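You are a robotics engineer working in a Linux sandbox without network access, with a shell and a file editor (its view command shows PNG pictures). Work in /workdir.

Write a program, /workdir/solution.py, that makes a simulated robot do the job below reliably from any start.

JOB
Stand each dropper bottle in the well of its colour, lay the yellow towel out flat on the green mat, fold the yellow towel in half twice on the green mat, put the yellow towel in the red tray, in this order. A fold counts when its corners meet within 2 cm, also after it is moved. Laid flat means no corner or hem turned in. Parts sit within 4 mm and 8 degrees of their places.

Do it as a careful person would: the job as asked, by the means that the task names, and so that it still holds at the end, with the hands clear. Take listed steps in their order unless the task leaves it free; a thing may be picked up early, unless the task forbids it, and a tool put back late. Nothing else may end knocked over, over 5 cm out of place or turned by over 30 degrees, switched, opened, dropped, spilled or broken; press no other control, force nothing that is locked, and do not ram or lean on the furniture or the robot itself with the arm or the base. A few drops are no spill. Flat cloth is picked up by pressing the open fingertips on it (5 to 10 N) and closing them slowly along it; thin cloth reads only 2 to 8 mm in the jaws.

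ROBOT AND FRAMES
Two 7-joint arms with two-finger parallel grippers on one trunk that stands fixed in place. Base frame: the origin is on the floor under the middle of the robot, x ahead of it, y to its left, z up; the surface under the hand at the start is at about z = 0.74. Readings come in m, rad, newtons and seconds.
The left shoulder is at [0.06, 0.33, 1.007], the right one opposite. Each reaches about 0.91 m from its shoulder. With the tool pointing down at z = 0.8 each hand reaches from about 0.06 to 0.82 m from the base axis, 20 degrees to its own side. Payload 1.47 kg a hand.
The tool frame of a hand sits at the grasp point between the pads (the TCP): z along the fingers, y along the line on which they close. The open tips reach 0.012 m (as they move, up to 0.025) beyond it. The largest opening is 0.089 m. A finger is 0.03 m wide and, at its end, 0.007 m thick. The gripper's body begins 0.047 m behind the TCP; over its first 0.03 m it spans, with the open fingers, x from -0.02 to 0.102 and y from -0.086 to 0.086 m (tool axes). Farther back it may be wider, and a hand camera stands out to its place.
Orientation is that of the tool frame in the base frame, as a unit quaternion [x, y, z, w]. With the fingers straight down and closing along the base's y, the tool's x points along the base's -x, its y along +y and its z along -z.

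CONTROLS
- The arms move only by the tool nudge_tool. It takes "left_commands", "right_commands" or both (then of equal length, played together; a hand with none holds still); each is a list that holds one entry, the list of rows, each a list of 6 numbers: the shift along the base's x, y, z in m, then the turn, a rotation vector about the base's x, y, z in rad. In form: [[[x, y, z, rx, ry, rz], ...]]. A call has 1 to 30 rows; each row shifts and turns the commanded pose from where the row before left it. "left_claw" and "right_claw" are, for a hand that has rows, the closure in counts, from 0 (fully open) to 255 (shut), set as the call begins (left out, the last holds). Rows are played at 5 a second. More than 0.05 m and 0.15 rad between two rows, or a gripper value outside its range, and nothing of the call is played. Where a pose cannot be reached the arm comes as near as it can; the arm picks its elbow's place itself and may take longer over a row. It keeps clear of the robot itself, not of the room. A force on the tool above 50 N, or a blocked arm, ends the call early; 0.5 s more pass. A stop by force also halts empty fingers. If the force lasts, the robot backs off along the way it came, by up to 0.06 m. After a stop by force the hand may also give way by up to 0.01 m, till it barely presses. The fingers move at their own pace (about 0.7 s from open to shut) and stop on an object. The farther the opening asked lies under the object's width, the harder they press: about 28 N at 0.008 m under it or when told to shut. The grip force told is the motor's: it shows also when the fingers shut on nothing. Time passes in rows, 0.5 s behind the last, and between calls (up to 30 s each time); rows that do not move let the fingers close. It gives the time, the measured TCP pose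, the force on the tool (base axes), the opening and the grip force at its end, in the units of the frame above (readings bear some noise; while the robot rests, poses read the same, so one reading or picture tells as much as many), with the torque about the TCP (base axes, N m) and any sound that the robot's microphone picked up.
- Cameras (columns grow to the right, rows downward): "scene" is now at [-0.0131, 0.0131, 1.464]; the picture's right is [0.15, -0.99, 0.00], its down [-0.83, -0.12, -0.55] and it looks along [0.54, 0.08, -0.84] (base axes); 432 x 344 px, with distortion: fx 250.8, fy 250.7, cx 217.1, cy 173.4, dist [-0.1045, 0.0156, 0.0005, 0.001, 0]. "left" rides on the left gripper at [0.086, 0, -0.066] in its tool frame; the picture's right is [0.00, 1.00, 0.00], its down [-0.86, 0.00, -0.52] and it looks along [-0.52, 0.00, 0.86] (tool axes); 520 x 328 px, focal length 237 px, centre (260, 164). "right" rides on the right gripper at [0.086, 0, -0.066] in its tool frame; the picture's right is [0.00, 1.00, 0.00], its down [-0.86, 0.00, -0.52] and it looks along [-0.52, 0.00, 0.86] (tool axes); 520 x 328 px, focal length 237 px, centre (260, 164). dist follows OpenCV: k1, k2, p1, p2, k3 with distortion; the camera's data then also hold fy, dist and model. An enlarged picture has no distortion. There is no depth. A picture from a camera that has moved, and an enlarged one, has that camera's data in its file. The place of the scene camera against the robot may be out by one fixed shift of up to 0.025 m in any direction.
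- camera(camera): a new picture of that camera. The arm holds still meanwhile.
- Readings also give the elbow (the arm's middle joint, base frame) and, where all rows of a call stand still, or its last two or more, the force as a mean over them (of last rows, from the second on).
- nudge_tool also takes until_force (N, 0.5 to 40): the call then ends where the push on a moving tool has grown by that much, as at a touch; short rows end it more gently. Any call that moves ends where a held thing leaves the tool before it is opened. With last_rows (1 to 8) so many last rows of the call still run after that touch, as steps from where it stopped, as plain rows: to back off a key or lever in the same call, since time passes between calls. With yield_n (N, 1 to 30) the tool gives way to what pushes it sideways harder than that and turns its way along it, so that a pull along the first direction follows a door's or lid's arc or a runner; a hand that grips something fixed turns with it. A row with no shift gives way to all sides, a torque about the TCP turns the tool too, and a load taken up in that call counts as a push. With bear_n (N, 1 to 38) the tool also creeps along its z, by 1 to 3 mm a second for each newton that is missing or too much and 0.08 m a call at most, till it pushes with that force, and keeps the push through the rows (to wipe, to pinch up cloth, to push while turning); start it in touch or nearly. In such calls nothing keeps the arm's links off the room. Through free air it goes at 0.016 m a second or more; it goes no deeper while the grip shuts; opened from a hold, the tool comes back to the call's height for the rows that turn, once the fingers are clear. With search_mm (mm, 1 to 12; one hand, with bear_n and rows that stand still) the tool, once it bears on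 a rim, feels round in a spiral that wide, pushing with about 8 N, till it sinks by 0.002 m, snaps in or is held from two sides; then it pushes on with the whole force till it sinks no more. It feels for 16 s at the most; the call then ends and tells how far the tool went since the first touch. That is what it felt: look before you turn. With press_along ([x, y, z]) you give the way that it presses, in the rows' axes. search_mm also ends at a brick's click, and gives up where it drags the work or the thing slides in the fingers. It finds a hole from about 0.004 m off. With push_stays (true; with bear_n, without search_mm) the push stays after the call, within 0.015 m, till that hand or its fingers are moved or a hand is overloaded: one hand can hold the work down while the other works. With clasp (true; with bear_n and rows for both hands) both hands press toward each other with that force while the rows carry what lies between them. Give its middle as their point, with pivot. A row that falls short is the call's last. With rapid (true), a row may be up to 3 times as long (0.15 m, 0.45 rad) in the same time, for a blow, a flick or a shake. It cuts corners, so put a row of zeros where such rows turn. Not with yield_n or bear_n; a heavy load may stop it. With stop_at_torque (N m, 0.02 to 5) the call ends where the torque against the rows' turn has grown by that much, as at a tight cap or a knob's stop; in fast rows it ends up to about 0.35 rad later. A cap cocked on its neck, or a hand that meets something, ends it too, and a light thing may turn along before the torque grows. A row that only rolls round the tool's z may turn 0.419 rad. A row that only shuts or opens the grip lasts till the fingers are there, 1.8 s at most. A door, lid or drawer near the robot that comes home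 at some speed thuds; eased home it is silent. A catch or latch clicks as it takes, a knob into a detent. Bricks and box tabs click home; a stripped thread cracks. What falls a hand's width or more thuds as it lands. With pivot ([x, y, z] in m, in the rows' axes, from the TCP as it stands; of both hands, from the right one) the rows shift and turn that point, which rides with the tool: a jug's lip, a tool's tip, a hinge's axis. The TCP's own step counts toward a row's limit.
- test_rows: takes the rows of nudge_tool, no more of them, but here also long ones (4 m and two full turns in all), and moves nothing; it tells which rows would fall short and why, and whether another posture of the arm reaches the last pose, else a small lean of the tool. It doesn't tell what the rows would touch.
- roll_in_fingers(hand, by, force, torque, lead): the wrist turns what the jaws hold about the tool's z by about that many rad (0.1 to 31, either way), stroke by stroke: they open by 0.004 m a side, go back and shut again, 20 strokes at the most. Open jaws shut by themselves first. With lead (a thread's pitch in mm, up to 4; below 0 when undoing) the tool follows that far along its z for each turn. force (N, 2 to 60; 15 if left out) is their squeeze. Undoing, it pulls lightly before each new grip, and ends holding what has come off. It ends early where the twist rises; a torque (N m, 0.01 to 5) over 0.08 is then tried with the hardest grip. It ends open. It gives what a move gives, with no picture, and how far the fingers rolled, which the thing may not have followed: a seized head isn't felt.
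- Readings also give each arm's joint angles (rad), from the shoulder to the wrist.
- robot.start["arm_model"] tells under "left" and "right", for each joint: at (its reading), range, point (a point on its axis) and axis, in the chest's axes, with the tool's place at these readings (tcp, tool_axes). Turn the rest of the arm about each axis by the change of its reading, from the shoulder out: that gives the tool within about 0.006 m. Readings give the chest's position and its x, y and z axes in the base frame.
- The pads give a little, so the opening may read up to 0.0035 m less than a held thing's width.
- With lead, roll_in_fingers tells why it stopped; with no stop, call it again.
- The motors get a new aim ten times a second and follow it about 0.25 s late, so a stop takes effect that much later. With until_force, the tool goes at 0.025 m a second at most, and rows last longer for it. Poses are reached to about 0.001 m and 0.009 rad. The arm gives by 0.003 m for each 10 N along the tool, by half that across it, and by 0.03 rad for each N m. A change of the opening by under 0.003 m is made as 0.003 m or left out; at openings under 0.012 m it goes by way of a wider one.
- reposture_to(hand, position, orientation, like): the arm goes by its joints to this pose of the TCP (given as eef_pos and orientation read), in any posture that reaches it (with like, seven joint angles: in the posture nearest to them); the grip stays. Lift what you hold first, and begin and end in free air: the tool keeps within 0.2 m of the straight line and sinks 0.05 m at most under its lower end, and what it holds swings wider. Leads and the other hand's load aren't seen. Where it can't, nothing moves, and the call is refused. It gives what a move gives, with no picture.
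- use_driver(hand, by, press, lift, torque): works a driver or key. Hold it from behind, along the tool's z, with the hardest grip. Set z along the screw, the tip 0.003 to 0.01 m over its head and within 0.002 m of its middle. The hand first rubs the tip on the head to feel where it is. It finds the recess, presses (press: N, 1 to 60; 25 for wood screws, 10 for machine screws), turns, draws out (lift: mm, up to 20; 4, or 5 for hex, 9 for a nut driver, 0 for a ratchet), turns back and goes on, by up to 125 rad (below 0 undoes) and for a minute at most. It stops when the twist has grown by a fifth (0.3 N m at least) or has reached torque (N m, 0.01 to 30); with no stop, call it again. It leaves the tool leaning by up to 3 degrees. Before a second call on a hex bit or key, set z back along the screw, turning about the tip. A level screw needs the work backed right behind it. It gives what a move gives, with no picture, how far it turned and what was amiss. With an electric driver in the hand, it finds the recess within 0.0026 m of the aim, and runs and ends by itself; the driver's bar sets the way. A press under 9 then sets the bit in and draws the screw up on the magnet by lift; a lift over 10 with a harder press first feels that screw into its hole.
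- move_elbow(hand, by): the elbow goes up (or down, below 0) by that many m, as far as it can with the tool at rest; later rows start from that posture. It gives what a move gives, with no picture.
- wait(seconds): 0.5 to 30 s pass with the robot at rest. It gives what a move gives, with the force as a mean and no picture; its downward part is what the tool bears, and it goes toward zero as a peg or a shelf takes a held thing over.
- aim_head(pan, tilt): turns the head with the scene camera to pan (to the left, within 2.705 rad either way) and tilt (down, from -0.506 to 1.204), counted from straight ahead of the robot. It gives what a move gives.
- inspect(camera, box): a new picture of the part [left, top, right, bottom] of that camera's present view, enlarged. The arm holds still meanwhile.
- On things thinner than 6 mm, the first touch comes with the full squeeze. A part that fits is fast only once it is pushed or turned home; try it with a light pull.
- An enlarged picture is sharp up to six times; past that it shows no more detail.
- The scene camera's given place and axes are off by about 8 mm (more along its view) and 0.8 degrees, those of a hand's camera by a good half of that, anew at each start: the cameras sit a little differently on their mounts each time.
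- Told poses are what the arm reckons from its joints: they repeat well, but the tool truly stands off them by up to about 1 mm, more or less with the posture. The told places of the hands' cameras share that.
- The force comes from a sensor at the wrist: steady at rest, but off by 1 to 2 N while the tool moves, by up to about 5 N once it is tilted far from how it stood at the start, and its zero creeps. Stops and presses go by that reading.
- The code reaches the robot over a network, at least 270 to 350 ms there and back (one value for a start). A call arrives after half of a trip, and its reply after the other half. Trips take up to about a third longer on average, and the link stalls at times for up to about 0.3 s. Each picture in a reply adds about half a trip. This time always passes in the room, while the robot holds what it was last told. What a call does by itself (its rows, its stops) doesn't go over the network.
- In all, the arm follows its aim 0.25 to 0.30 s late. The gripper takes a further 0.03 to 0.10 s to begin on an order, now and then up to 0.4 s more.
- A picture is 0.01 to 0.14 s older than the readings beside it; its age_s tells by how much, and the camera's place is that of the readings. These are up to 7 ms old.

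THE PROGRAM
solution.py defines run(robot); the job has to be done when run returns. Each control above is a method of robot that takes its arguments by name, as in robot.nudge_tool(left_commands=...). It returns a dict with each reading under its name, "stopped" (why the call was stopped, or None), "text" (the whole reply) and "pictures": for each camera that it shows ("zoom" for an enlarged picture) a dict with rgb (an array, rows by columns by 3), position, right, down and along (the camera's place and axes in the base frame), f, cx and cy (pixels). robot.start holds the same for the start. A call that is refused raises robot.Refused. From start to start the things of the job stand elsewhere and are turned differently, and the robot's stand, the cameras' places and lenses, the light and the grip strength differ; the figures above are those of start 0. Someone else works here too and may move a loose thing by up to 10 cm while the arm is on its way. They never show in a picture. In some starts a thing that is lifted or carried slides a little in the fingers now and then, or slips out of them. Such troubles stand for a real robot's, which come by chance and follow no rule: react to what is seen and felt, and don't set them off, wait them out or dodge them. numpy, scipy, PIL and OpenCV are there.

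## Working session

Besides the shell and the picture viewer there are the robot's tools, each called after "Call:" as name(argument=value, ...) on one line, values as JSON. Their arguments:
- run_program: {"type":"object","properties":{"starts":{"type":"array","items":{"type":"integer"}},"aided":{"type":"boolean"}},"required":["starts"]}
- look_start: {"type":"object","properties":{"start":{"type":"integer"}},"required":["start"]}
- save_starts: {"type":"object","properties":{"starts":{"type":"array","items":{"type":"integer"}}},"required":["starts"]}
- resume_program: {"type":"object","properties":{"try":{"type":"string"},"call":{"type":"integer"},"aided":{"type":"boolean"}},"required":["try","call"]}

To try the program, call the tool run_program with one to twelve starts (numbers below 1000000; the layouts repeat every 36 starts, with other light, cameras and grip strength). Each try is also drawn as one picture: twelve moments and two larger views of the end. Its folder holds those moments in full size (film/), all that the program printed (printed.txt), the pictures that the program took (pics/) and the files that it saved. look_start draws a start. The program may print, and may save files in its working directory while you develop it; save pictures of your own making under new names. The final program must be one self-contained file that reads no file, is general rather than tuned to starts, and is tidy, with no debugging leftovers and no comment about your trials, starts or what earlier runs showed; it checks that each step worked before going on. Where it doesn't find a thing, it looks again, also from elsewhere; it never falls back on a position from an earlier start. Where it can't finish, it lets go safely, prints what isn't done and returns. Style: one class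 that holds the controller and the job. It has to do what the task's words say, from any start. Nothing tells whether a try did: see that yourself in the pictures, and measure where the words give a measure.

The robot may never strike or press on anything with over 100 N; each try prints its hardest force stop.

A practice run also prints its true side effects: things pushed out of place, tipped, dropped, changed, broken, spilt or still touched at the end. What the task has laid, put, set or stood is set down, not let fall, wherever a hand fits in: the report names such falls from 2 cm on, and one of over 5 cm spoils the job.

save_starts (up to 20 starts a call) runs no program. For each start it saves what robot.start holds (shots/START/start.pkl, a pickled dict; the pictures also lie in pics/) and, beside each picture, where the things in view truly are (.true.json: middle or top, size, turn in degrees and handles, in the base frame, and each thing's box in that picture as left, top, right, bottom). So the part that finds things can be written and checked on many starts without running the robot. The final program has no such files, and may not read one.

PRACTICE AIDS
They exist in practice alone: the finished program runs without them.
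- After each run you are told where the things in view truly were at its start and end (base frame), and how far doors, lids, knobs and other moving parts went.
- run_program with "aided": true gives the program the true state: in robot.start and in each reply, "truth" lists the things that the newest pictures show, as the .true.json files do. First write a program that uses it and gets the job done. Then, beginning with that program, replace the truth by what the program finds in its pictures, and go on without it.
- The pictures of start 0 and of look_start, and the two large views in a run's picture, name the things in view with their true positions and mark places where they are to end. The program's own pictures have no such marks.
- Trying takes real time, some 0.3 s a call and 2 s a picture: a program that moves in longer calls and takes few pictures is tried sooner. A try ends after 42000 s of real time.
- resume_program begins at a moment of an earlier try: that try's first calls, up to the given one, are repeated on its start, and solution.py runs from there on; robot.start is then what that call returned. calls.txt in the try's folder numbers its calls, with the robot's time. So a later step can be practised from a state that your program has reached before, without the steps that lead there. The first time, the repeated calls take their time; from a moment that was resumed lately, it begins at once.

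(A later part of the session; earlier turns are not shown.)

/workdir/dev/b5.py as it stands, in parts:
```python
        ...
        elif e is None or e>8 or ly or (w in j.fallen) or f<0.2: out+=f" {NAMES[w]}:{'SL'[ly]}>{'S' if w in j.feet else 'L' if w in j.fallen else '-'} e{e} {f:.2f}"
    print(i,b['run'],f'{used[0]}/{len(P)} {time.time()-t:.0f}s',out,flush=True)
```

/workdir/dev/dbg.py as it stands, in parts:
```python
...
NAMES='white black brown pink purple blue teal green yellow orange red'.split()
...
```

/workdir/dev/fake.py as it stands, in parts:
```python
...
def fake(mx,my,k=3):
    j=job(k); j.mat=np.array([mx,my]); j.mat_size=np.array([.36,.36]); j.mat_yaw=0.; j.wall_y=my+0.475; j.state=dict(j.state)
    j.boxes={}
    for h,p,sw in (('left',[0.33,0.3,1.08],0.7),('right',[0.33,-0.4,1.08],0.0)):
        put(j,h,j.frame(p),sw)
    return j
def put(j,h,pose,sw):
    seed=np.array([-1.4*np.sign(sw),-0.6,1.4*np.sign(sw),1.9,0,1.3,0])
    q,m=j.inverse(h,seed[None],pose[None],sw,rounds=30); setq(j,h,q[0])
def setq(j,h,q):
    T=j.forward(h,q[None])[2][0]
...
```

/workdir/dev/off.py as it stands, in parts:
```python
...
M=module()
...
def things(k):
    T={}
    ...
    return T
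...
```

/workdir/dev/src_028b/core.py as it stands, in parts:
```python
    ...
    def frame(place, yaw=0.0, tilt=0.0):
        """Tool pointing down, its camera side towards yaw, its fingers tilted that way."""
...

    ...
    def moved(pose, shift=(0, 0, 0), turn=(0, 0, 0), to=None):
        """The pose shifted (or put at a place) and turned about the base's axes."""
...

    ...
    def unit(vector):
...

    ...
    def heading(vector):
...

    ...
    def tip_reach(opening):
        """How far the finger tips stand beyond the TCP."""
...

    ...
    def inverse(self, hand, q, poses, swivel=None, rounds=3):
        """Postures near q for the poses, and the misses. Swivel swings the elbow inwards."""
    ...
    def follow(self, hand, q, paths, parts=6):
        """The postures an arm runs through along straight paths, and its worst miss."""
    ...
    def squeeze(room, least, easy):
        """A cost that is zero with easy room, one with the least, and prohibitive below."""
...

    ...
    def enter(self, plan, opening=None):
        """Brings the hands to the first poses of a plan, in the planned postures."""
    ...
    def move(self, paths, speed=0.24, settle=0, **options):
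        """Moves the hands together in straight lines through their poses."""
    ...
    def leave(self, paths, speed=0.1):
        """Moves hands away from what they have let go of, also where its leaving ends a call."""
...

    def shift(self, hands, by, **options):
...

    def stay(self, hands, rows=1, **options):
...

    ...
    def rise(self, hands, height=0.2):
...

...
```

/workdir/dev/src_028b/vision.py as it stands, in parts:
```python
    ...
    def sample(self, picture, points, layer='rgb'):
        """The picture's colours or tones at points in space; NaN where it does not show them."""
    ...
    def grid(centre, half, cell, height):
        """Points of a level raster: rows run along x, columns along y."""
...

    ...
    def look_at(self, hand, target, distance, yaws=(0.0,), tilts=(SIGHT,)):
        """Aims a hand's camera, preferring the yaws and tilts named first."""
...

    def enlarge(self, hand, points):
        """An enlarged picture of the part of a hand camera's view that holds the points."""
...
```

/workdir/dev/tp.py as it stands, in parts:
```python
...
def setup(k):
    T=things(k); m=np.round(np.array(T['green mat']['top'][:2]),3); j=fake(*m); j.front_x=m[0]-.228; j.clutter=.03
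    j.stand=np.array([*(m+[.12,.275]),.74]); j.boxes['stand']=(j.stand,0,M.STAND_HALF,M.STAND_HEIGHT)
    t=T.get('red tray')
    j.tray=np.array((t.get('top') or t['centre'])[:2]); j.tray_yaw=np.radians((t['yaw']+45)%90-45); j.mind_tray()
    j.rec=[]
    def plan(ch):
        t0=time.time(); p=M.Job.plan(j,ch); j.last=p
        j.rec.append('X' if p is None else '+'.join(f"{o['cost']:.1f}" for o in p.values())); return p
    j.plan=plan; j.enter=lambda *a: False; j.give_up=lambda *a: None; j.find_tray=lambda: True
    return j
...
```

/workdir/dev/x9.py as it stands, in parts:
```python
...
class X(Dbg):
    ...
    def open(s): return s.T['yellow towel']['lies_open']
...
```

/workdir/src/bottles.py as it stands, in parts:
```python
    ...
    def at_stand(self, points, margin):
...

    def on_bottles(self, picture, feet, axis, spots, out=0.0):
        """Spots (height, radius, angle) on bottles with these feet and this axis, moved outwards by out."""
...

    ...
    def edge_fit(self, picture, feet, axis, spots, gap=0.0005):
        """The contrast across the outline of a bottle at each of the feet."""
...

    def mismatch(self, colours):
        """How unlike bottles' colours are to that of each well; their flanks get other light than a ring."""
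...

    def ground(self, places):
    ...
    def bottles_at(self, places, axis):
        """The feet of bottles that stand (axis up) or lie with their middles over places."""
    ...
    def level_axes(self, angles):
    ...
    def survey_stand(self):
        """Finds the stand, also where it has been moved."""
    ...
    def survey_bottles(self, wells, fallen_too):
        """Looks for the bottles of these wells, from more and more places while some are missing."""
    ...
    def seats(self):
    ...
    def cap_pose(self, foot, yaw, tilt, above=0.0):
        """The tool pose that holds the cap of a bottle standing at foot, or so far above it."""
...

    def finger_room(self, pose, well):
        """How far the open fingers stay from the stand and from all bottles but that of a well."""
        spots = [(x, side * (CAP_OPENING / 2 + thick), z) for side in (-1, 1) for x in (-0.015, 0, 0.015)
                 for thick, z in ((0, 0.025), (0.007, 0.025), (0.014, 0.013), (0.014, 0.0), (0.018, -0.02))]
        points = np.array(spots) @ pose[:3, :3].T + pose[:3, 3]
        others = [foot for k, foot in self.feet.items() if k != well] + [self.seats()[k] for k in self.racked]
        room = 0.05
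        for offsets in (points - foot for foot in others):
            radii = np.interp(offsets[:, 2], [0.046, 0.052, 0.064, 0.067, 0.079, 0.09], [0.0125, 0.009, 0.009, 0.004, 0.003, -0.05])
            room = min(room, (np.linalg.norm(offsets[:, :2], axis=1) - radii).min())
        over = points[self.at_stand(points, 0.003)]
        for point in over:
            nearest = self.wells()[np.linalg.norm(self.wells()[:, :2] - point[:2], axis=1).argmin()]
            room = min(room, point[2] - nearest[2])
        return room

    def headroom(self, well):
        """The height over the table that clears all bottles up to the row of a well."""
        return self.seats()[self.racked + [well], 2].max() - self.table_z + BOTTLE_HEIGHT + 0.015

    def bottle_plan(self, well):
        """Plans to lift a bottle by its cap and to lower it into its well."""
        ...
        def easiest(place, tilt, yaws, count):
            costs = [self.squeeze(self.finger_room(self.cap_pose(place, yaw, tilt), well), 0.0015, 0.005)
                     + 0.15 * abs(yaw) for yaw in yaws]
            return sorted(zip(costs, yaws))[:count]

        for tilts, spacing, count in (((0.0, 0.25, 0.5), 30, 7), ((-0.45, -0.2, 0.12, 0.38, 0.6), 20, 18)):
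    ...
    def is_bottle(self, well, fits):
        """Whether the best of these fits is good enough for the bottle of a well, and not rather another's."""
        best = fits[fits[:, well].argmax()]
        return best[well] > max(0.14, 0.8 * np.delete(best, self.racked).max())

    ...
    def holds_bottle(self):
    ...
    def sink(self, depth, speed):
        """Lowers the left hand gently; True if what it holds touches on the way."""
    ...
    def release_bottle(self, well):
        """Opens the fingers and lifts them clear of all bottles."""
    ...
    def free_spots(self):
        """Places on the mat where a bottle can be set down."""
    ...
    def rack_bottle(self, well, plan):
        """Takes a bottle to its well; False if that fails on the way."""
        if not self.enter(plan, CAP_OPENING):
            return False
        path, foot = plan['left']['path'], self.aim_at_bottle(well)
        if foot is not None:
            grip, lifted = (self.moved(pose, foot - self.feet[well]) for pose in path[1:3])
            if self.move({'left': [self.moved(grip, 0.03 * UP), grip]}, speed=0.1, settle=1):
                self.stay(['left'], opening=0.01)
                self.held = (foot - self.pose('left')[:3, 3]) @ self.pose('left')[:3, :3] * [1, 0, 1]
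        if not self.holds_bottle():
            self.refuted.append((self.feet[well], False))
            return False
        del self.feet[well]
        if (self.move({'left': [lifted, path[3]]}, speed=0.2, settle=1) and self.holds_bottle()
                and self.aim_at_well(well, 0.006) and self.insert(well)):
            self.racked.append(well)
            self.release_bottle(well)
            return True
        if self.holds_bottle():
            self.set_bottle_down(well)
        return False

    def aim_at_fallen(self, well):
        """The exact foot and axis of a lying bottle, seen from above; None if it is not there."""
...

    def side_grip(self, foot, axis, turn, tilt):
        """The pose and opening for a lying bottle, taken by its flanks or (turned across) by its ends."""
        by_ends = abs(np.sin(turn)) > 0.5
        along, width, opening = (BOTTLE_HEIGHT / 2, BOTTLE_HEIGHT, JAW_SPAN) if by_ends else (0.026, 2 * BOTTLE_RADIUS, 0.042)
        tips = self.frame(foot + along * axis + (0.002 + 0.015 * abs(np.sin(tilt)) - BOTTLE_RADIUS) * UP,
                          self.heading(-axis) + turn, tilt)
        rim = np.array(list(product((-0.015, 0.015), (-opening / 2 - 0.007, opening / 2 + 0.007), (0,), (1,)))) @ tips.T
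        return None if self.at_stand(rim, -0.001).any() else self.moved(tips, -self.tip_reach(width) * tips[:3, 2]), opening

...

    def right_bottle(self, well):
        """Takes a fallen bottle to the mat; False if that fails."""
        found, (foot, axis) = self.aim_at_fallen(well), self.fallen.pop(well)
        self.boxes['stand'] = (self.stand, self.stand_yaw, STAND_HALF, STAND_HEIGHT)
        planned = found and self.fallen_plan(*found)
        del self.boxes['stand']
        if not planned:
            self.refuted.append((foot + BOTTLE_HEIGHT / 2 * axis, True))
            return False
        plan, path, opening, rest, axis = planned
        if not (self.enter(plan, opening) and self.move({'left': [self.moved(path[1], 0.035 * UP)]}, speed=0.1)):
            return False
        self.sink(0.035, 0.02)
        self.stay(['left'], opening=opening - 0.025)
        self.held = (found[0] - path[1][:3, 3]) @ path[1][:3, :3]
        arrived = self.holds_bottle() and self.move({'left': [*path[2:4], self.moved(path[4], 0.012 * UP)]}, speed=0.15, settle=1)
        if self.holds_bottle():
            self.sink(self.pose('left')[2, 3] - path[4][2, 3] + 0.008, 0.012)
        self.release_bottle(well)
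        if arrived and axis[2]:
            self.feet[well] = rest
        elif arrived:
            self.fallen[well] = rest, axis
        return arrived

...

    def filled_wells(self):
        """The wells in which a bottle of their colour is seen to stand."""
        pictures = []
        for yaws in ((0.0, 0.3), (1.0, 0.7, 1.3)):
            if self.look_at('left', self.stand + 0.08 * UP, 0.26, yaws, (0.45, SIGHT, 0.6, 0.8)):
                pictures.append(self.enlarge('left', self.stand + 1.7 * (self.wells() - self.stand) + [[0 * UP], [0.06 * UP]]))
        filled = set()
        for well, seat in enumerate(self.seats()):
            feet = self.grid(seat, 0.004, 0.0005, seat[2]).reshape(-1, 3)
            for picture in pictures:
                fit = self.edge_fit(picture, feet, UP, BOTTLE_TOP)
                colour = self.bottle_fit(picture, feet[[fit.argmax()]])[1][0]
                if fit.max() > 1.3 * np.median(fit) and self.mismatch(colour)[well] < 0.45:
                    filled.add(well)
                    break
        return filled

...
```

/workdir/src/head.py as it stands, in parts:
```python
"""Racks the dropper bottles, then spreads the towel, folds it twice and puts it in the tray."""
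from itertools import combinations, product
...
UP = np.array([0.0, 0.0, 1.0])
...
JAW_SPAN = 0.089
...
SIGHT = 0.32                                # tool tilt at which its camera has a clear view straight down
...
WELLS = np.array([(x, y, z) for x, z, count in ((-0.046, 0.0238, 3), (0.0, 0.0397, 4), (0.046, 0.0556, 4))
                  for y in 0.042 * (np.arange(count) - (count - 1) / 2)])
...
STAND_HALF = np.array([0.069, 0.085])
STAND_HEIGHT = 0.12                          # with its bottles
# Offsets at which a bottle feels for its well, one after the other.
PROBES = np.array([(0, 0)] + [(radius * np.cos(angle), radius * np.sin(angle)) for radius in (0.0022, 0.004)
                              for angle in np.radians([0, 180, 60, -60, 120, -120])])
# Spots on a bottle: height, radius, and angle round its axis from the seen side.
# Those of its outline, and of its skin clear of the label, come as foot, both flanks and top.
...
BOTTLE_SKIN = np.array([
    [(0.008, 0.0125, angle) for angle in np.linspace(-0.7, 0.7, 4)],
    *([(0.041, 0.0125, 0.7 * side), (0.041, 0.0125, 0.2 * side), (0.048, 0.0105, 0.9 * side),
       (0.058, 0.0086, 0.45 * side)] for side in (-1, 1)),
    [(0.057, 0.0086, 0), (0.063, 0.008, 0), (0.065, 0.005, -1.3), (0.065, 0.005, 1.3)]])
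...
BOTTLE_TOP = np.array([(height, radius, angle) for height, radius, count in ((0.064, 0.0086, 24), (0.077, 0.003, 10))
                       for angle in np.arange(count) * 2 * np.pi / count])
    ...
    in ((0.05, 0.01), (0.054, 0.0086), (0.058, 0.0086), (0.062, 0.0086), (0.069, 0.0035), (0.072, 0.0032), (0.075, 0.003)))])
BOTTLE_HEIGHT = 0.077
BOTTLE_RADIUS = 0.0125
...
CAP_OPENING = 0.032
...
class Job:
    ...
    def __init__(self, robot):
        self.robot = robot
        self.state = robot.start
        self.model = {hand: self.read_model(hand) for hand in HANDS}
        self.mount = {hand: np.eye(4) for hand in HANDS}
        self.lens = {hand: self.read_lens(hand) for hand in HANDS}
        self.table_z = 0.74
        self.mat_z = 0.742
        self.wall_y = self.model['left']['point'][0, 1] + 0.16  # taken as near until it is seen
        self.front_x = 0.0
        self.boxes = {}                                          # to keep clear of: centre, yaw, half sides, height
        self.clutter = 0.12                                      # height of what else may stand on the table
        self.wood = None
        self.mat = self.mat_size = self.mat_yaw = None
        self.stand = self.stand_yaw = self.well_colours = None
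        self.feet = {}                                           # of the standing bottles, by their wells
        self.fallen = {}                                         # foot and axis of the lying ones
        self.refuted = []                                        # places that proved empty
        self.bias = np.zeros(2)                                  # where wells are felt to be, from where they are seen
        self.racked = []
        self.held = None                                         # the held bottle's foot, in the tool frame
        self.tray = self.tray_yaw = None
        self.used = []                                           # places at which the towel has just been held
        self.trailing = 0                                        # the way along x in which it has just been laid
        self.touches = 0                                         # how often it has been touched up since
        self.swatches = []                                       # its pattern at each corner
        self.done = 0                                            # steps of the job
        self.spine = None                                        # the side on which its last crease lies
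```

View /workdir/dev/v.png

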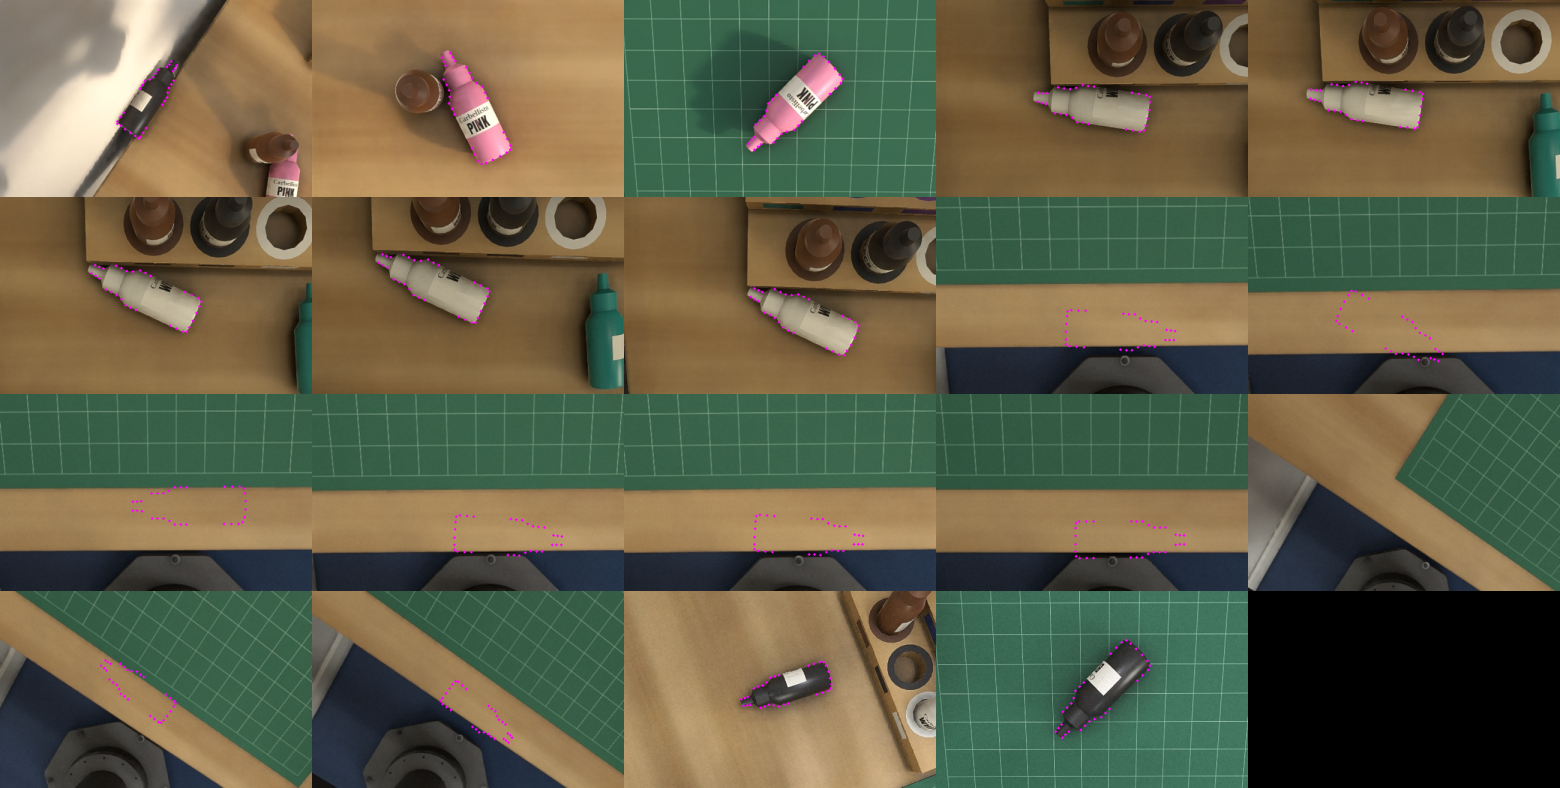

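```bash
cd /workdir; python3 - <<'EOF'
p='src/head.py'; s=open(p).read()
s=s.replace('''STAND_HEIGHT = 0.12                          # with its bottles
''','''STAND_HEIGHT = 0.12                          # with its bottles
STAND_BALLS = np.array([(x + along, y, height, 0.008) for x, z in np.unique(WELLS[:, ::2], axis=0)
                        for along in np.linspace(-0.015, 0.015, 4) for y in np.linspace(-0.077, 0.077, 18)
                        for height in np.arange(z - 0.008, 0, -0.011)])
''')
s=s.replace('''BOTTLE_HEIGHT = ''','''BOTTLE_BALLS = ((0.01, 0.013), (0.024, 0.013), (0.038, 0.013), (0.057, 0.009), (0.072, 0.004))  # height, radius
BOTTLE_HEIGHT = ''',1)
open(p,'w').write(s)
p='src/bottles.py'; s=open(p).read()
s=s.replace("max(0.14, 0.8 *","max(0.2, 0.8 *")
old=s[s.index("    def finger_room(self"):s.index("    def headroom(self")]
new='''    def obstacles(self, but):
        """Balls (x, y, z, radius) that fill the stand and all bottles but that of one well."""
        standing = {**self.feet, **{well: self.seats()[well] for well in self.racked}}
        bottles = {**self.fallen, **{well: (foot, UP) for well, foot in standing.items()}}
        balls = [[*(foot + height * axis), radius] for well, (foot, axis) in bottles.items() if well != but
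                 for height, radius in BOTTLE_BALLS]
        stand = Rotation.from_rotvec(self.stand_yaw * UP).apply(STAND_BALLS[:, :3]) + self.stand
        return np.vstack([*balls, np.c_[stand, STAND_BALLS[:, 3]]])

    def hand_boxes(self, opening):
        """Boxes round a hand, finger tip first: their least and greatest x, y, z in the tool frame, for y > 0."""
        y, z = opening / 2, self.tip_reach(opening)
        return np.array([
            [(-0.015, y, z - 0.012), (0.015, y + 0.007, z)], [(-0.015, y, z - 0.03), (0.015, y + 0.014, z - 0.012)],
            [(-0.015, y, z - 0.048), (0.015, y + 0.018, z - 0.03)], [(-0.018, y, -0.04), (0.018, y + 0.035, z - 0.048)],
            [(-0.02, 0, -0.08), (0.02, 0.06 + 0.6 * y, -0.04)], [(-0.028, 0, -0.13), (0.028, 0.053, -0.07)],
            [(-0.06, 0, -0.125), (0, 0.025, -0.08)], [(0, 0, -0.1), (0.106, 0.022, -0.058)],
            [(-0.04, 0, -0.25), (0.04, 0.04, -0.13)]])

    def hand_room(self, poses, opening, but):
        """How far a hand at each pose stays from the obstacles, the wall and (above its fingers) the table."""
        poses, boxes, balls = np.array(poses), self.hand_boxes(opening), self.obstacles(but)
        local = (balls[:, :3] - poses[:, None, :3, 3]) @ poses[:, :3, :3]
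        local[..., 1] = np.abs(local[..., 1])
        rooms = [(np.linalg.norm(local - np.clip(local, *box), axis=-1) - balls[:, 3]).min(1) for box in boxes]
        corners = np.array([(x, side * y, z, 1) for box in boxes for x, y, z in product(*box.T) for side in (-1, 1)])
        _, y, z, _ = (poses @ corners.T).transpose(1, 0, 2)
        return np.min([*rooms, self.wall_y - y.max(1), z[:, 48:].min(1) - self.mat_z], 0)

'''
s=s.replace(old,new)
s=s.replace('''            costs = [self.squeeze(self.finger_room(self.cap_pose(place, yaw, tilt), well), 0.0015, 0.005)
                     + 0.15 * abs(yaw) for yaw in yaws]
            return sorted(zip(costs, yaws))[:count]
''','''            rooms = self.hand_room([self.cap_pose(place, yaw, tilt) for yaw in yaws], CAP_OPENING, well)
            return sorted(zip(self.squeeze(rooms, 0.0015, 0.005) + 0.15 * np.abs(yaws), yaws))[:count]
''')
old=s[s.index("    def side_grip(self"):s.index("    def filled_wells(self")]
new='''    def low_pose(self, place, yaw, tilt, opening, roll=0.0):
        """The tool pose whose finger tips all but touch the table at a place."""
        pose = self.frame([*place[:2], self.ground(place) + 0.0015], yaw, tilt)
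        pose = self.moved(pose, turn=roll * pose[:3, 0])
        return self.moved(pose, np.abs(pose[2, :2]) @ [0.015, 0.007] * UP - self.tip_reach(opening) * pose[:3, 2])

    def side_grips(self, well, aims, by_ends):
        """The roomiest grips (cost, pose, opening) on a lying bottle, by its flanks or its ends, out of some aims."""
        foot, axis = self.fallen[well]
        if by_ends:
            width, opening = BOTTLE_HEIGHT, JAW_SPAN
            places = [(foot + width / 2 * axis + aside * np.cross(axis, UP), 60 * abs(aside))
                      for aside in (0, 0.004, -0.004, 0.008, -0.008)]
        else:
            width, opening = 2 * BOTTLE_RADIUS, 0.04
            places = [(foot + along * axis, 30 * abs(along - 0.026)) for along in (0.026, 0.036, 0.016, 0.008)]
        costs, poses = zip(*((cost + abs(tilt) + 3 * abs(np.sin(2 * turn)),
                              self.low_pose(place, self.heading(-axis) + turn, tilt, width))
                             for (place, cost), (turn, tilt) in product(places, aims)))
        costs += self.squeeze(self.hand_room(poses, opening, well), 0.001, 0.005)
        return [(costs[k], poses[k], opening) for k in np.argsort(costs)[:30] if costs[k] < 25]

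    def fallen_plan(self, well):
        """Plans to stand a lying bottle on the mat, or else to lay it there for a better grip."""
        foot, axis = self.fallen[well]
        tilts = (0, 0.2, -0.2, 0.35, -0.35, 0.45, -0.45, 0.6, -0.6, 0.8, 1.0)
        for upright, by_ends, aims in (
                (True, False, [(0.0, 0.9), (np.pi, -0.6)]),
                (False, False, list(product(np.radians([0, 15, -15, 180, 165, -165]), tilts))),
                (False, True, list(product(np.radians([90, -90]), tilts[:-2])))):
            options, costs = [], []
            yaws = np.radians(np.arange(-180, 180, 45) if upright else (180, 135, -135))
            for (cost, grip, opening), spot, yaw in product(self.side_grips(well, aims, by_ends), self.free_spots()[:3], yaws):
                swing = (Rotation.from_rotvec((yaw - self.heading(axis)) * UP)
                         * Rotation.from_rotvec(upright * np.pi / 2 * np.cross(axis, UP)))
                new_axis = UP if upright else self.level_axes([yaw])[0]
                rest = self.bottles_at(spot, new_axis)
                down = self.moved(grip, turn=swing.as_rotvec(), to=rest + swing.apply(grip[:3, 3] - foot))
                options.append(([self.moved(grip, 0.15 * UP), grip, self.moved(grip, 0.15 * UP),
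                                 self.moved(down, 0.15 * UP), down], opening, rest, new_axis))
                costs.append(cost + 0.3 * np.cos(yaw) + 3 * abs(spot[0] - 0.55))
            plan = options and self.plan({'left': ([option[0] for option in options], costs)})
            if plan:
                return plan, *options[plan['left']['index']]
        return None

    def push_plan(self, well):
        """Plans to push a lying bottle a little way towards the open table with the shut fingers."""
        foot, axis = self.fallen[well]
        middle = foot + BOTTLE_HEIGHT / 2 * axis
        goal = np.array([self.mat[0] - 0.08, np.clip(middle[1], self.mat[1] + 0.05, self.mat[1] + 0.3), middle[2]])
        aims = list(product(np.radians(np.arange(-180, 180, 30)), (-0.3, 0, 0.3, 0.6, 0.9), (0, 0.35, -0.35, 0.65, -0.65)))
        hands = np.array([self.low_pose(middle, yaw, tilt, 0, roll) for yaw, tilt, roll in aims])
        leans = np.arccos(-hands[:, 2, 2])
        paths, costs = [], []
        for way, aside in product([*self.level_axes(self.stand_yaw + np.arange(4) * np.pi / 2), axis, -axis], (0, 0.008, -0.008)):
            gain = way @ self.unit(goal - middle)
            if gain < 0.1 or self.hand_room([self.low_pose(middle + 0.05 * way, 0, 0, 0)], 0, well)[0] < -1:
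                continue
            half = BOTTLE_RADIUS + 0.026 * abs(way @ axis)
            poses = np.repeat(hands[None], 5, 0)
            poses[..., :3, 3] += (np.linspace(-half - 0.032, 0.06 - half, 5)[:, None] * way + aside * np.cross(way, UP))[:, None]
            rooms = self.hand_room(poses[0], 0, None)
            for k in np.flatnonzero(rooms > 0.001):
                room = min(rooms[k], self.hand_room(poses[1:, k], 0, well).min())
                paths.append([self.moved(poses[0, k], 0.13 * UP), poses[0, k], poses[-1, k], self.moved(poses[-1, k], 0.13 * UP)])
                costs.append(self.squeeze(room, 0.001, 0.006) + leans[k] + 60 * abs(aside) - 2 * gain + 2)
        best = [k for k in np.argsort(costs)[:150] if costs[k] < 25]
        return best and self.plan({'left': ([paths[k] for k in best], np.take(costs, best))})

'''
s=s.replace(old,new+s[s.index("    def right_bottle(self"):s.index("    def filled_wells(self")])
open(p,'w').write(s)
EOF
cd dev; cat > b8.py <<'EOF'
from fake import *
import time
mx,my=float(sys.argv[1]),float(sys.argv[2])
j=fake(mx,my); j.stand=np.array([mx+.12,my+.275,.74]); j.stand_yaw=0.; j.front_x=mx-.228; j.wall_y=my+.474
put(j,'left',j.frame([mx-.1,my+.25,1.0],0,0.3),0.7)
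ALL=list(range(11))
for name,racked in (('empty',[]),('most',[0,1,3,4,5,7,8]),('full',ALL[1:])):
  j.racked=racked; out=name+':'
  for x,y,ang in ((-.06,.462,0),(.06,.462,180),(.14,.462,0),(.12,.42,0),(.155,.435,-67),(.1,.41,45),(.12,.375,0),(.038,.3,90),(-.05,.43,90),(-.05,.44,30),(.22,.3,90),(.12,.175,0)):
    ax=j.level_axes([np.radians(ang)])[0]; w=[k for k in ALL if k not in racked][0]; j.fallen={w:(j.bottles_at(np.array([mx+x,my+y,0.]),ax),ax)}; j.feet={}
    t=time.time(); r=j.fallen_plan(w)
    if r: s_='U' if r[4][2] else 'E' if r[2]>.08 else 'F'; s_+=f"{r[0]['left']['cost']:.0f}"
    else:
        r=j.push_plan(w); s_='--' if not r else f"P{r['left']['cost']:.0f}>{np.degrees(j.heading((r['left']['path'][2]-r['left']['path'][1])[:2,3])):.0f}"
    out+=f" ({x},{y},{ang}){s_}"
  print(out,f'{time.time()-t:.0f}s',flush=True)
EOF
(python3 b8.py .51 .025 > /tmp/a.txt 2>&1 & python3 b8.py .66 .075 > /tmp/b.txt 2>&1; wait); cat /tmp/a.txt /tmp/b.txt
```

```text
empty: (-0.06,0.462,0)E1 (0.06,0.462,180)P3>180 (0.14,0.462,0)-- (0.12,0.42,0)E2 (0.155,0.435,-67)F6 (0.1,0.41,45)F2 (0.12,0.375,0)E1 (0.038,0.3,90)E1 (-0.05,0.43,90)F0 (-0.05,0.44,30)F3 (0.22,0.3,90)E0 (0.12,0.175,0)E0 3s
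most: (-0.06,0.462,0)E1 (0.06,0.462,180)P3>180 (0.14,0.462,0)-- (0.12,0.42,0)P2>180 (0.155,0.435,-67)F6 (0.1,0.41,45)F2 (0.12,0.375,0)-- (0.038,0.3,90)E1 (-0.05,0.43,90)F0 (-0.05,0.44,30)F3 (0.22,0.3,90)E0 (0.12,0.175,0)E1 2s
full: (-0.06,0.462,0)E1 (0.06,0.462,180)P3>180 (0.14,0.462,0)-- (0.12,0.42,0)-- (0.155,0.435,-67)-- (0.1,0.41,45)-- (0.12,0.375,0)-- (0.038,0.3,90)E1 (-0.05,0.43,90)F0 (-0.05,0.44,30)F3 (0.22,0.3,90)-- (0.12,0.175,0)E1 2s
empty: (-0.06,0.462,0)E1 (0.06,0.462,180)P3>180 (0.14,0.462,0)-- (0.12,0.42,0)P3>180 (0.155,0.435,-67)P4>180 (0.1,0.41,45)F2 (0.12,0.375,0)-- (0.038,0.3,90)E0 (-0.05,0.43,90)F0 (-0.05,0.44,30)F2 (0.22,0.3,90)-- (0.12,0.175,0)P3>180 2s
most: (-0.06,0.462,0)E1 (0.06,0.462,180)P3>180 (0.14,0.462,0)-- (0.12,0.42,0)P4>180 (0.155,0.435,-67)-- (0.1,0.41,45)F2 (0.12,0.375,0)-- (0.038,0.3,90)E0 (-0.05,0.43,90)F0 (-0.05,0.44,30)F2 (0.22,0.3,90)-- (0.12,0.175,0)P1>180 2s
full: (-0.06,0.462,0)E1 (0.06,0.462,180)P4>180 (0.14,0.462,0)-- (0.12,0.42,0)-- (0.155,0.435,-67)-- (0.1,0.41,45)-- (0.12,0.375,0)-- (0.038,0.3,90)E0 (-0.05,0.43,90)F0 (-0.05,0.44,30)F2 (0.22,0.3,90)-- (0.12,0.175,0)P1>180 2s
```

```bash
cd /workdir; python3 - <<'EOF'
p='src/bottles.py'; s=open(p).read()
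old=s[s.index("    def push_plan(self"):]
new='''    def push_plan(self, well):
        """Plans to push a lying bottle a little way with the shut fingers, best towards the open table."""
        foot, axis = self.fallen[well]
        middle = foot + BOTTLE_HEIGHT / 2 * axis
        goal = np.array([self.mat[0] - 0.08, np.clip(middle[1], self.mat[1] + 0.05, self.mat[1] + 0.3), middle[2]])
        aims = product(np.radians(np.arange(-180, 180, 30)), (-0.3, 0, 0.3, 0.6, 0.9), (0, 0.3, -0.3, 0.5, -0.5, 0.65, -0.65))
        hands = np.array([self.low_pose(middle, yaw, tilt, 0, roll) for yaw, tilt, roll in aims])
        paths, costs = [], []
        for way in (*self.level_axes(self.stand_yaw + np.arange(4) * np.pi / 2), axis, -axis):
            ahead = middle + (0.045 + 0.026 * abs(way @ axis)) * way
            if self.at_stand(ahead, 0) or ahead[1] > self.wall_y or ahead[0] < self.front_x + 0.05:
                continue
            runs = np.linspace(-0.03, 0.06, 4) - BOTTLE_RADIUS - 0.026 * abs(way @ axis)
            for aside in (0, 0.006, -0.006, 0.012, -0.012):
                shifts = runs[:, None] * way + aside * np.cross(way, UP)
                starts = hands.copy()
                starts[:, :3, 3] += shifts[0]
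                for start in starts[self.hand_room(starts, 0, None) > 0.001]:
                    poses = [self.moved(start, shift - shifts[0]) for shift in shifts]
                    paths.append([self.moved(start, 0.15 * UP), start, poses[-1], self.moved(poses[-1], 0.15 * UP)])
                    costs.append(self.squeeze(self.hand_room(poses, 0, well).min(), 0.001, 0.006) + np.arccos(-start[2, 2])
                                 + 60 * abs(aside) + 4 * (1 - way @ self.unit(goal - middle)))
        best = [k for k in np.argsort(costs)[:200] if costs[k] < 25]
        return best and self.plan({'left': ([paths[k] for k in best], np.take(costs, best))})

    def push_bottle(self, well, plan):
        path, (foot, axis) = plan['left']['path'], self.fallen[well]
        if not (self.enter(plan, 0) and self.move({'left': [self.moved(path[1], 0.03 * UP)]}, speed=0.1)):
            return False
        if not self.sink(0.03, 0.025):
            self.move({'left': path[2:3]}, speed=0.025, until_force=6)
            self.fallen[well] = foot + 0.06 * self.unit((path[2] - path[1])[:3, 3]), axis
        self.leave({'left': [self.moved(self.pose('left'), 0.15 * UP)]})
        return True

    def right_bottle(self, well):
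        """Takes a fallen bottle to the mat, or pushes it nearer; False if that fails."""
        found, (foot, axis) = self.aim_at_fallen(well), self.fallen.pop(well)
        if not found:
            self.refuted.append((foot + BOTTLE_HEIGHT / 2 * axis, True))
            return False
        self.fallen[well] = found
        planned = self.fallen_plan(well)
        if not planned:
            plan = self.push_plan(well)
            return self.push_bottle(well, plan) if plan else bool(self.feet)
        plan, path, opening, rest, axis = planned
        del self.fallen[well]
        if not (self.enter(plan, opening) and self.move({'left': [self.moved(path[1], 0.035 * UP)]}, speed=0.1)):
            return False
        self.sink(0.035, 0.02)
        self.stay(['left'], opening=opening - 0.025)
        self.held = (found[0] - path[1][:3, 3]) @ path[1][:3, :3]
        arrived = self.holds_bottle() and self.move({'left': [*path[2:4], self.moved(path[4], 0.012 * UP)]}, 0.15, 1)
        if self.holds_bottle():
            self.sink(self.pose('left')[2, 3] - path[4][2, 3] + 0.008, 0.012)
        self.release_bottle(well)
        if arrived and axis[2]:
            self.feet[well] = rest
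        elif arrived:
            self.fallen[well] = rest, axis
        return arrived

    def turn_of(self, well):
        """Bottles between stand and wall go first, the wells on that side last: both keep room for the hand there."""
        x, y, _ = self.feet[well] - self.stand
        return WELLS[well] @ [0.6, 1, 0] - (x > -STAND_HALF[0] - 0.02 and y > 0)

    def next_bottle(self):
        """Takes up a fallen bottle or else racks a standing one; False if none is left or it fails."""
        handy = [well for well in self.fallen if self.fallen_plan(well) or self.push_plan(well)]
        for well in [] if handy else sorted(self.feet, key=self.turn_of):
            plan = self.bottle_plan(well)
            if plan:
                return self.rack_bottle(well, plan)
        return bool(self.fallen) and self.right_bottle(min(handy or self.fallen))

    def feel_for_bottle(self, well):
        """Whether the fingers find the cap of a bottle that stands in a well."""
        grips = [self.cap_pose(self.seats()[well], yaw, tilt) for yaw, tilt in product((0, 0.7, -0.7), (0, 0.25, 0.5))]
        costs = self.squeeze(self.hand_room(grips, CAP_OPENING, well), 0.0015, 0.005)
        plan = self.plan({'left': ([[self.moved(grip, 0.09 * UP), grip] for grip in grips], costs)})
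        if not (plan and self.enter(plan, CAP_OPENING) and self.shift(['left'], -0.05 * UP, speed=0.1)):
            return False
        if not self.sink(0.04, 0.025):
            self.stay(['left'], opening=0.01)
        found = 0.014 < self.width('left') < 0.02
        self.release_bottle(well)
        return found

    def filled_wells(self):
        """The wells over which the top of a bottle of their colour is seen."""
        pictures = []
        for yaws in ((0.0, 0.3), (1.0, 0.7, 1.3)):
            if self.look_at('left', self.stand + 0.08 * UP, 0.26, yaws, (0.45, SIGHT, 0.6, 0.8)):
                pictures.append(self.enlarge('left', self.stand + 1.7 * (self.wells() - self.stand) + [[0 * UP], [0.06 * UP]]))
        filled = set()
        for (well, seat), picture in product(enumerate(self.seats()), pictures):
            feet = self.grid(seat, 0.004, 0.0005, seat[2]).reshape(-1, 3)
            fit = self.edge_fit(picture, feet, UP, BOTTLE_TOP)
            skin = self.sample(picture, self.on_bottles(picture, feet[[fit.argmax()]], UP, BOTTLE_SKIN[1:]), 'tones')
            if fit.max() > 1.3 * np.median(fit) and self.mismatch(np.median(skin, 1))[0, well] < 0.45:
                filled.add(well)
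        return filled

    def rack_bottles(self):
        """Stands all bottles in their wells, looking anew whenever something fails."""
        wells = set(range(len(WELLS)))
        for attempt in range(16):
            if not self.survey_stand():
                return False
            if self.racked == wells:
                self.racked = self.filled_wells()
                self.racked |= set(filter(self.feel_for_bottle, wells - self.racked))
            if self.racked == wells:
                return True
            self.survey_bottles(sorted(wells - self.racked), attempt > 0)
            if not self.feet and not self.fallen:
                self.racked |= set(filter(self.feel_for_bottle, wells - self.racked))
                self.refuted = []
            for _ in range(len(wells) + 6):
                if not self.next_bottle():
                    break
            self.held = None
            self.rise(['left'])
        return False
'''
s=s.replace(old,new)
s=s.replace("self.racked.append(well)","self.racked.add(well)").replace("self.seats()[self.racked + [well], 2]","self.seats()[[*self.racked, well], 2]").replace("np.delete(best, self.racked)","np.delete(best, list(self.racked))")
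open(p,'w').write(s)
p='src/head.py'; s=open(p).read()
s=s.replace("self.racked = []","self.racked = set()"); open(p,'w').write(s)
EOF
cd dev; sed -i 's/j.racked=racked/j.racked=set(racked)/' b8.py; (python3 b8.py .51 .025 > /tmp/a.txt 2>&1 & python3 b8.py .66 .075 > /tmp/b.txt 2>&1; wait); cat /tmp/a.txt /tmp/b.txt
cat > b9.py <<'EOF'
from fake import *
import time
for k in map(int,sys.argv[1:]):
    T=things(k); mx,my=T['green mat'].get('top',T['green mat'].get('centre'))[:2]
    j=fake(mx,my); j.stand=np.array([mx+.12,my+.275,.74]); j.stand_yaw=0.; j.front_x=mx-.228; j.wall_y=my+.474
    put(j,'left',j.frame([mx-.1,my+.25,1.0],0,0.3),0.7)
    j.feet={w:np.array([*T[n+' dropper bottle']['centre'][:2],.74]) for w,n in enumerate(NAMES) if n+' dropper bottle' in T}; out=f'{k} ({mx:.2f},{my:.3f}) n{len(j.feet)}:'; t=time.time()
    while j.feet:
        for w in sorted(j.feet,key=j.turn_of):
            p=j.bottle_plan(w)
            if p: break
            out+=f' [{NAMES[w]}]'
        else: out+=' STUCK'; break
        o=p['left']; tilt=np.arcsin(o['path'][1][2,0])
        if o['cost']>4 or tilt<-.1 or j.turn_of(w)<-.5: out+=f" {NAMES[w]}{'*' if j.turn_of(w)<-.5 else ''}:{o['cost']:.1f}/{tilt:.2f}"
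        tr,_=j.follow('left',o['posture'][None],o['path'][None]); setq(j,'left',j.inverse('left',tr[:,-1],j.moved(o['path'][-1],0.08*M.UP)[None],rounds=6)[0][0])
        del j.feet[w]; j.racked.add(w)
    print(out,f'{time.time()-t:.0f}s',flush=True)
EOF
(python3 b9.py $(seq 0 2 35) > /tmp/a.txt 2>&1 & python3 b9.py $(seq 1 2 35) > /tmp/b.txt 2>&1; wait); sort -n /tmp/a.txt /tmp/b.txt
```

```text
empty: (-0.06,0.462,0)E1 (0.06,0.462,180)P3>180 (0.14,0.462,0)-- (0.12,0.42,0)E2 (0.155,0.435,-67)F6 (0.1,0.41,45)F2 (0.12,0.375,0)E1 (0.038,0.3,90)E1 (-0.05,0.43,90)F0 (-0.05,0.44,30)F3 (0.22,0.3,90)E0 (0.12,0.175,0)E0 3s
most: (-0.06,0.462,0)E1 (0.06,0.462,180)P3>180 (0.14,0.462,0)-- (0.12,0.42,0)P3>180 (0.155,0.435,-67)F6 (0.1,0.41,45)F2 (0.12,0.375,0)P4>180 (0.038,0.3,90)E1 (-0.05,0.43,90)F0 (-0.05,0.44,30)F3 (0.22,0.3,90)E0 (0.12,0.175,0)E1 2s
full: (-0.06,0.462,0)E1 (0.06,0.462,180)P4>180 (0.14,0.462,0)-- (0.12,0.42,0)P9>0 (0.155,0.435,-67)-- (0.1,0.41,45)P9>0 (0.12,0.375,0)P11>0 (0.038,0.3,90)E1 (-0.05,0.43,90)F0 (-0.05,0.44,30)F3 (0.22,0.3,90)-- (0.12,0.175,0)E1 2s
empty: (-0.06,0.462,0)E1 (0.06,0.462,180)P4>180 (0.14,0.462,0)-- (0.12,0.42,0)P3>180 (0.155,0.435,-67)P4>180 (0.1,0.41,45)F2 (0.12,0.375,0)P4>180 (0.038,0.3,90)E0 (-0.05,0.43,90)F0 (-0.05,0.44,30)F2 (0.22,0.3,90)-- (0.12,0.175,0)P1>180 7s
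most: (-0.06,0.462,0)E1 (0.06,0.462,180)P4>180 (0.14,0.462,0)-- (0.12,0.42,0)P4>180 (0.155,0.435,-67)-- (0.1,0.41,45)F2 (0.12,0.375,0)P10>0 (0.038,0.3,90)E0 (-0.05,0.43,90)F0 (-0.05,0.44,30)F2 (0.22,0.3,90)-- (0.12,0.175,0)P1>180 8s
full: (-0.06,0.462,0)E1 (0.06,0.462,180)P5>180 (0.14,0.462,0)-- (0.12,0.42,0)P9>0 (0.155,0.435,-67)-- (0.1,0.41,45)P9>0 (0.12,0.375,0)P11>0 (0.038,0.3,90)E0 (-0.05,0.43,90)F0 (-0.05,0.44,30)F2 (0.22,0.3,90)-- (0.12,0.175,0)P1>180 8s
0 (0.46,0.075) n11: teal*:0.5/0.00 white:1.2/-0.45 9s
1 (0.61,0.025) n11: blue*:1.1/0.50 5s
2 (0.61,0.025) n11: white*:1.0/0.50 5s
3 (0.51,0.025) n11: red*:1.1/0.50 5s
4 (0.66,0.125) n11: green*:1.3/0.50 [white] [white] [white] [white] [white] [white] [white] [white] [white] [white] STUCK 43s
5 (0.41,0.025) n11: teal*:0.5/0.00 blue:1.6/-0.45 8s
6 (0.61,0.125) n11: 5s
7 (0.66,0.075) n11: 5s
8 (0.61,0.025) n11: orange*:1.1/0.50 5s
9 (0.51,0.025) n11: white*:1.2/0.50 5s
10 (0.51,0.025) n11: brown*:1.9/0.50 5s
11 (0.56,0.075) n11: orange*:1.6/0.50 5s
12 (0.51,0.025) n11: 6s
13 (0.66,0.075) n11: 5s
14 (0.41,0.025) n11: teal:1.1/-0.45 8s
15 (0.51,0.025) n11: 5s
16 (0.61,0.075) n11: brown*:1.0/0.50 5s
17 (0.66,0.025) n11: 5s
18 (0.71,0.025) n11: white*:0.8/0.25 orange*:1.5/0.50 5s
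19 (0.61,0.075) n11: white*:0.9/0.25 orange*:1.0/0.50 9s
20 (0.61,0.075) n11: red*:1.1/0.50 5s
21 (0.61,0.025) n11: blue*:1.2/0.50 5s
22 (0.61,0.075) n11: 5s
23 (0.66,0.025) n11: 6s
24 (0.51,0.125) n11: black*:1.2/0.50 5s
25 (0.61,0.025) n11: white*:1.0/0.50 blue*:0.7/0.25 6s
26 (0.61,0.025) n11: black:1.3/-0.45 10s
27 (0.56,0.075) n11: green*:0.9/0.25 6s
28 (0.61,0.025) n11: blue*:1.1/0.50 6s
29 (0.61,0.025) n11: orange*:1.9/0.50 5s
30 (0.56,0.025) n11: 6s
31 (0.61,0.025) n11: purple*:0.6/0.25 teal*:1.2/0.50 5s
32 (0.51,0.025) n11: blue*:1.0/0.25 7s
33 (0.66,0.025) n11: pink*:0.8/0.25 [white] [white] [white] [white] [white] [white] [white] [white] [white] [white] STUCK 53s
34 (0.56,0.075) n11: purple*:1.3/0.50 6s
35 (0.61,0.025) n11: 6s
```

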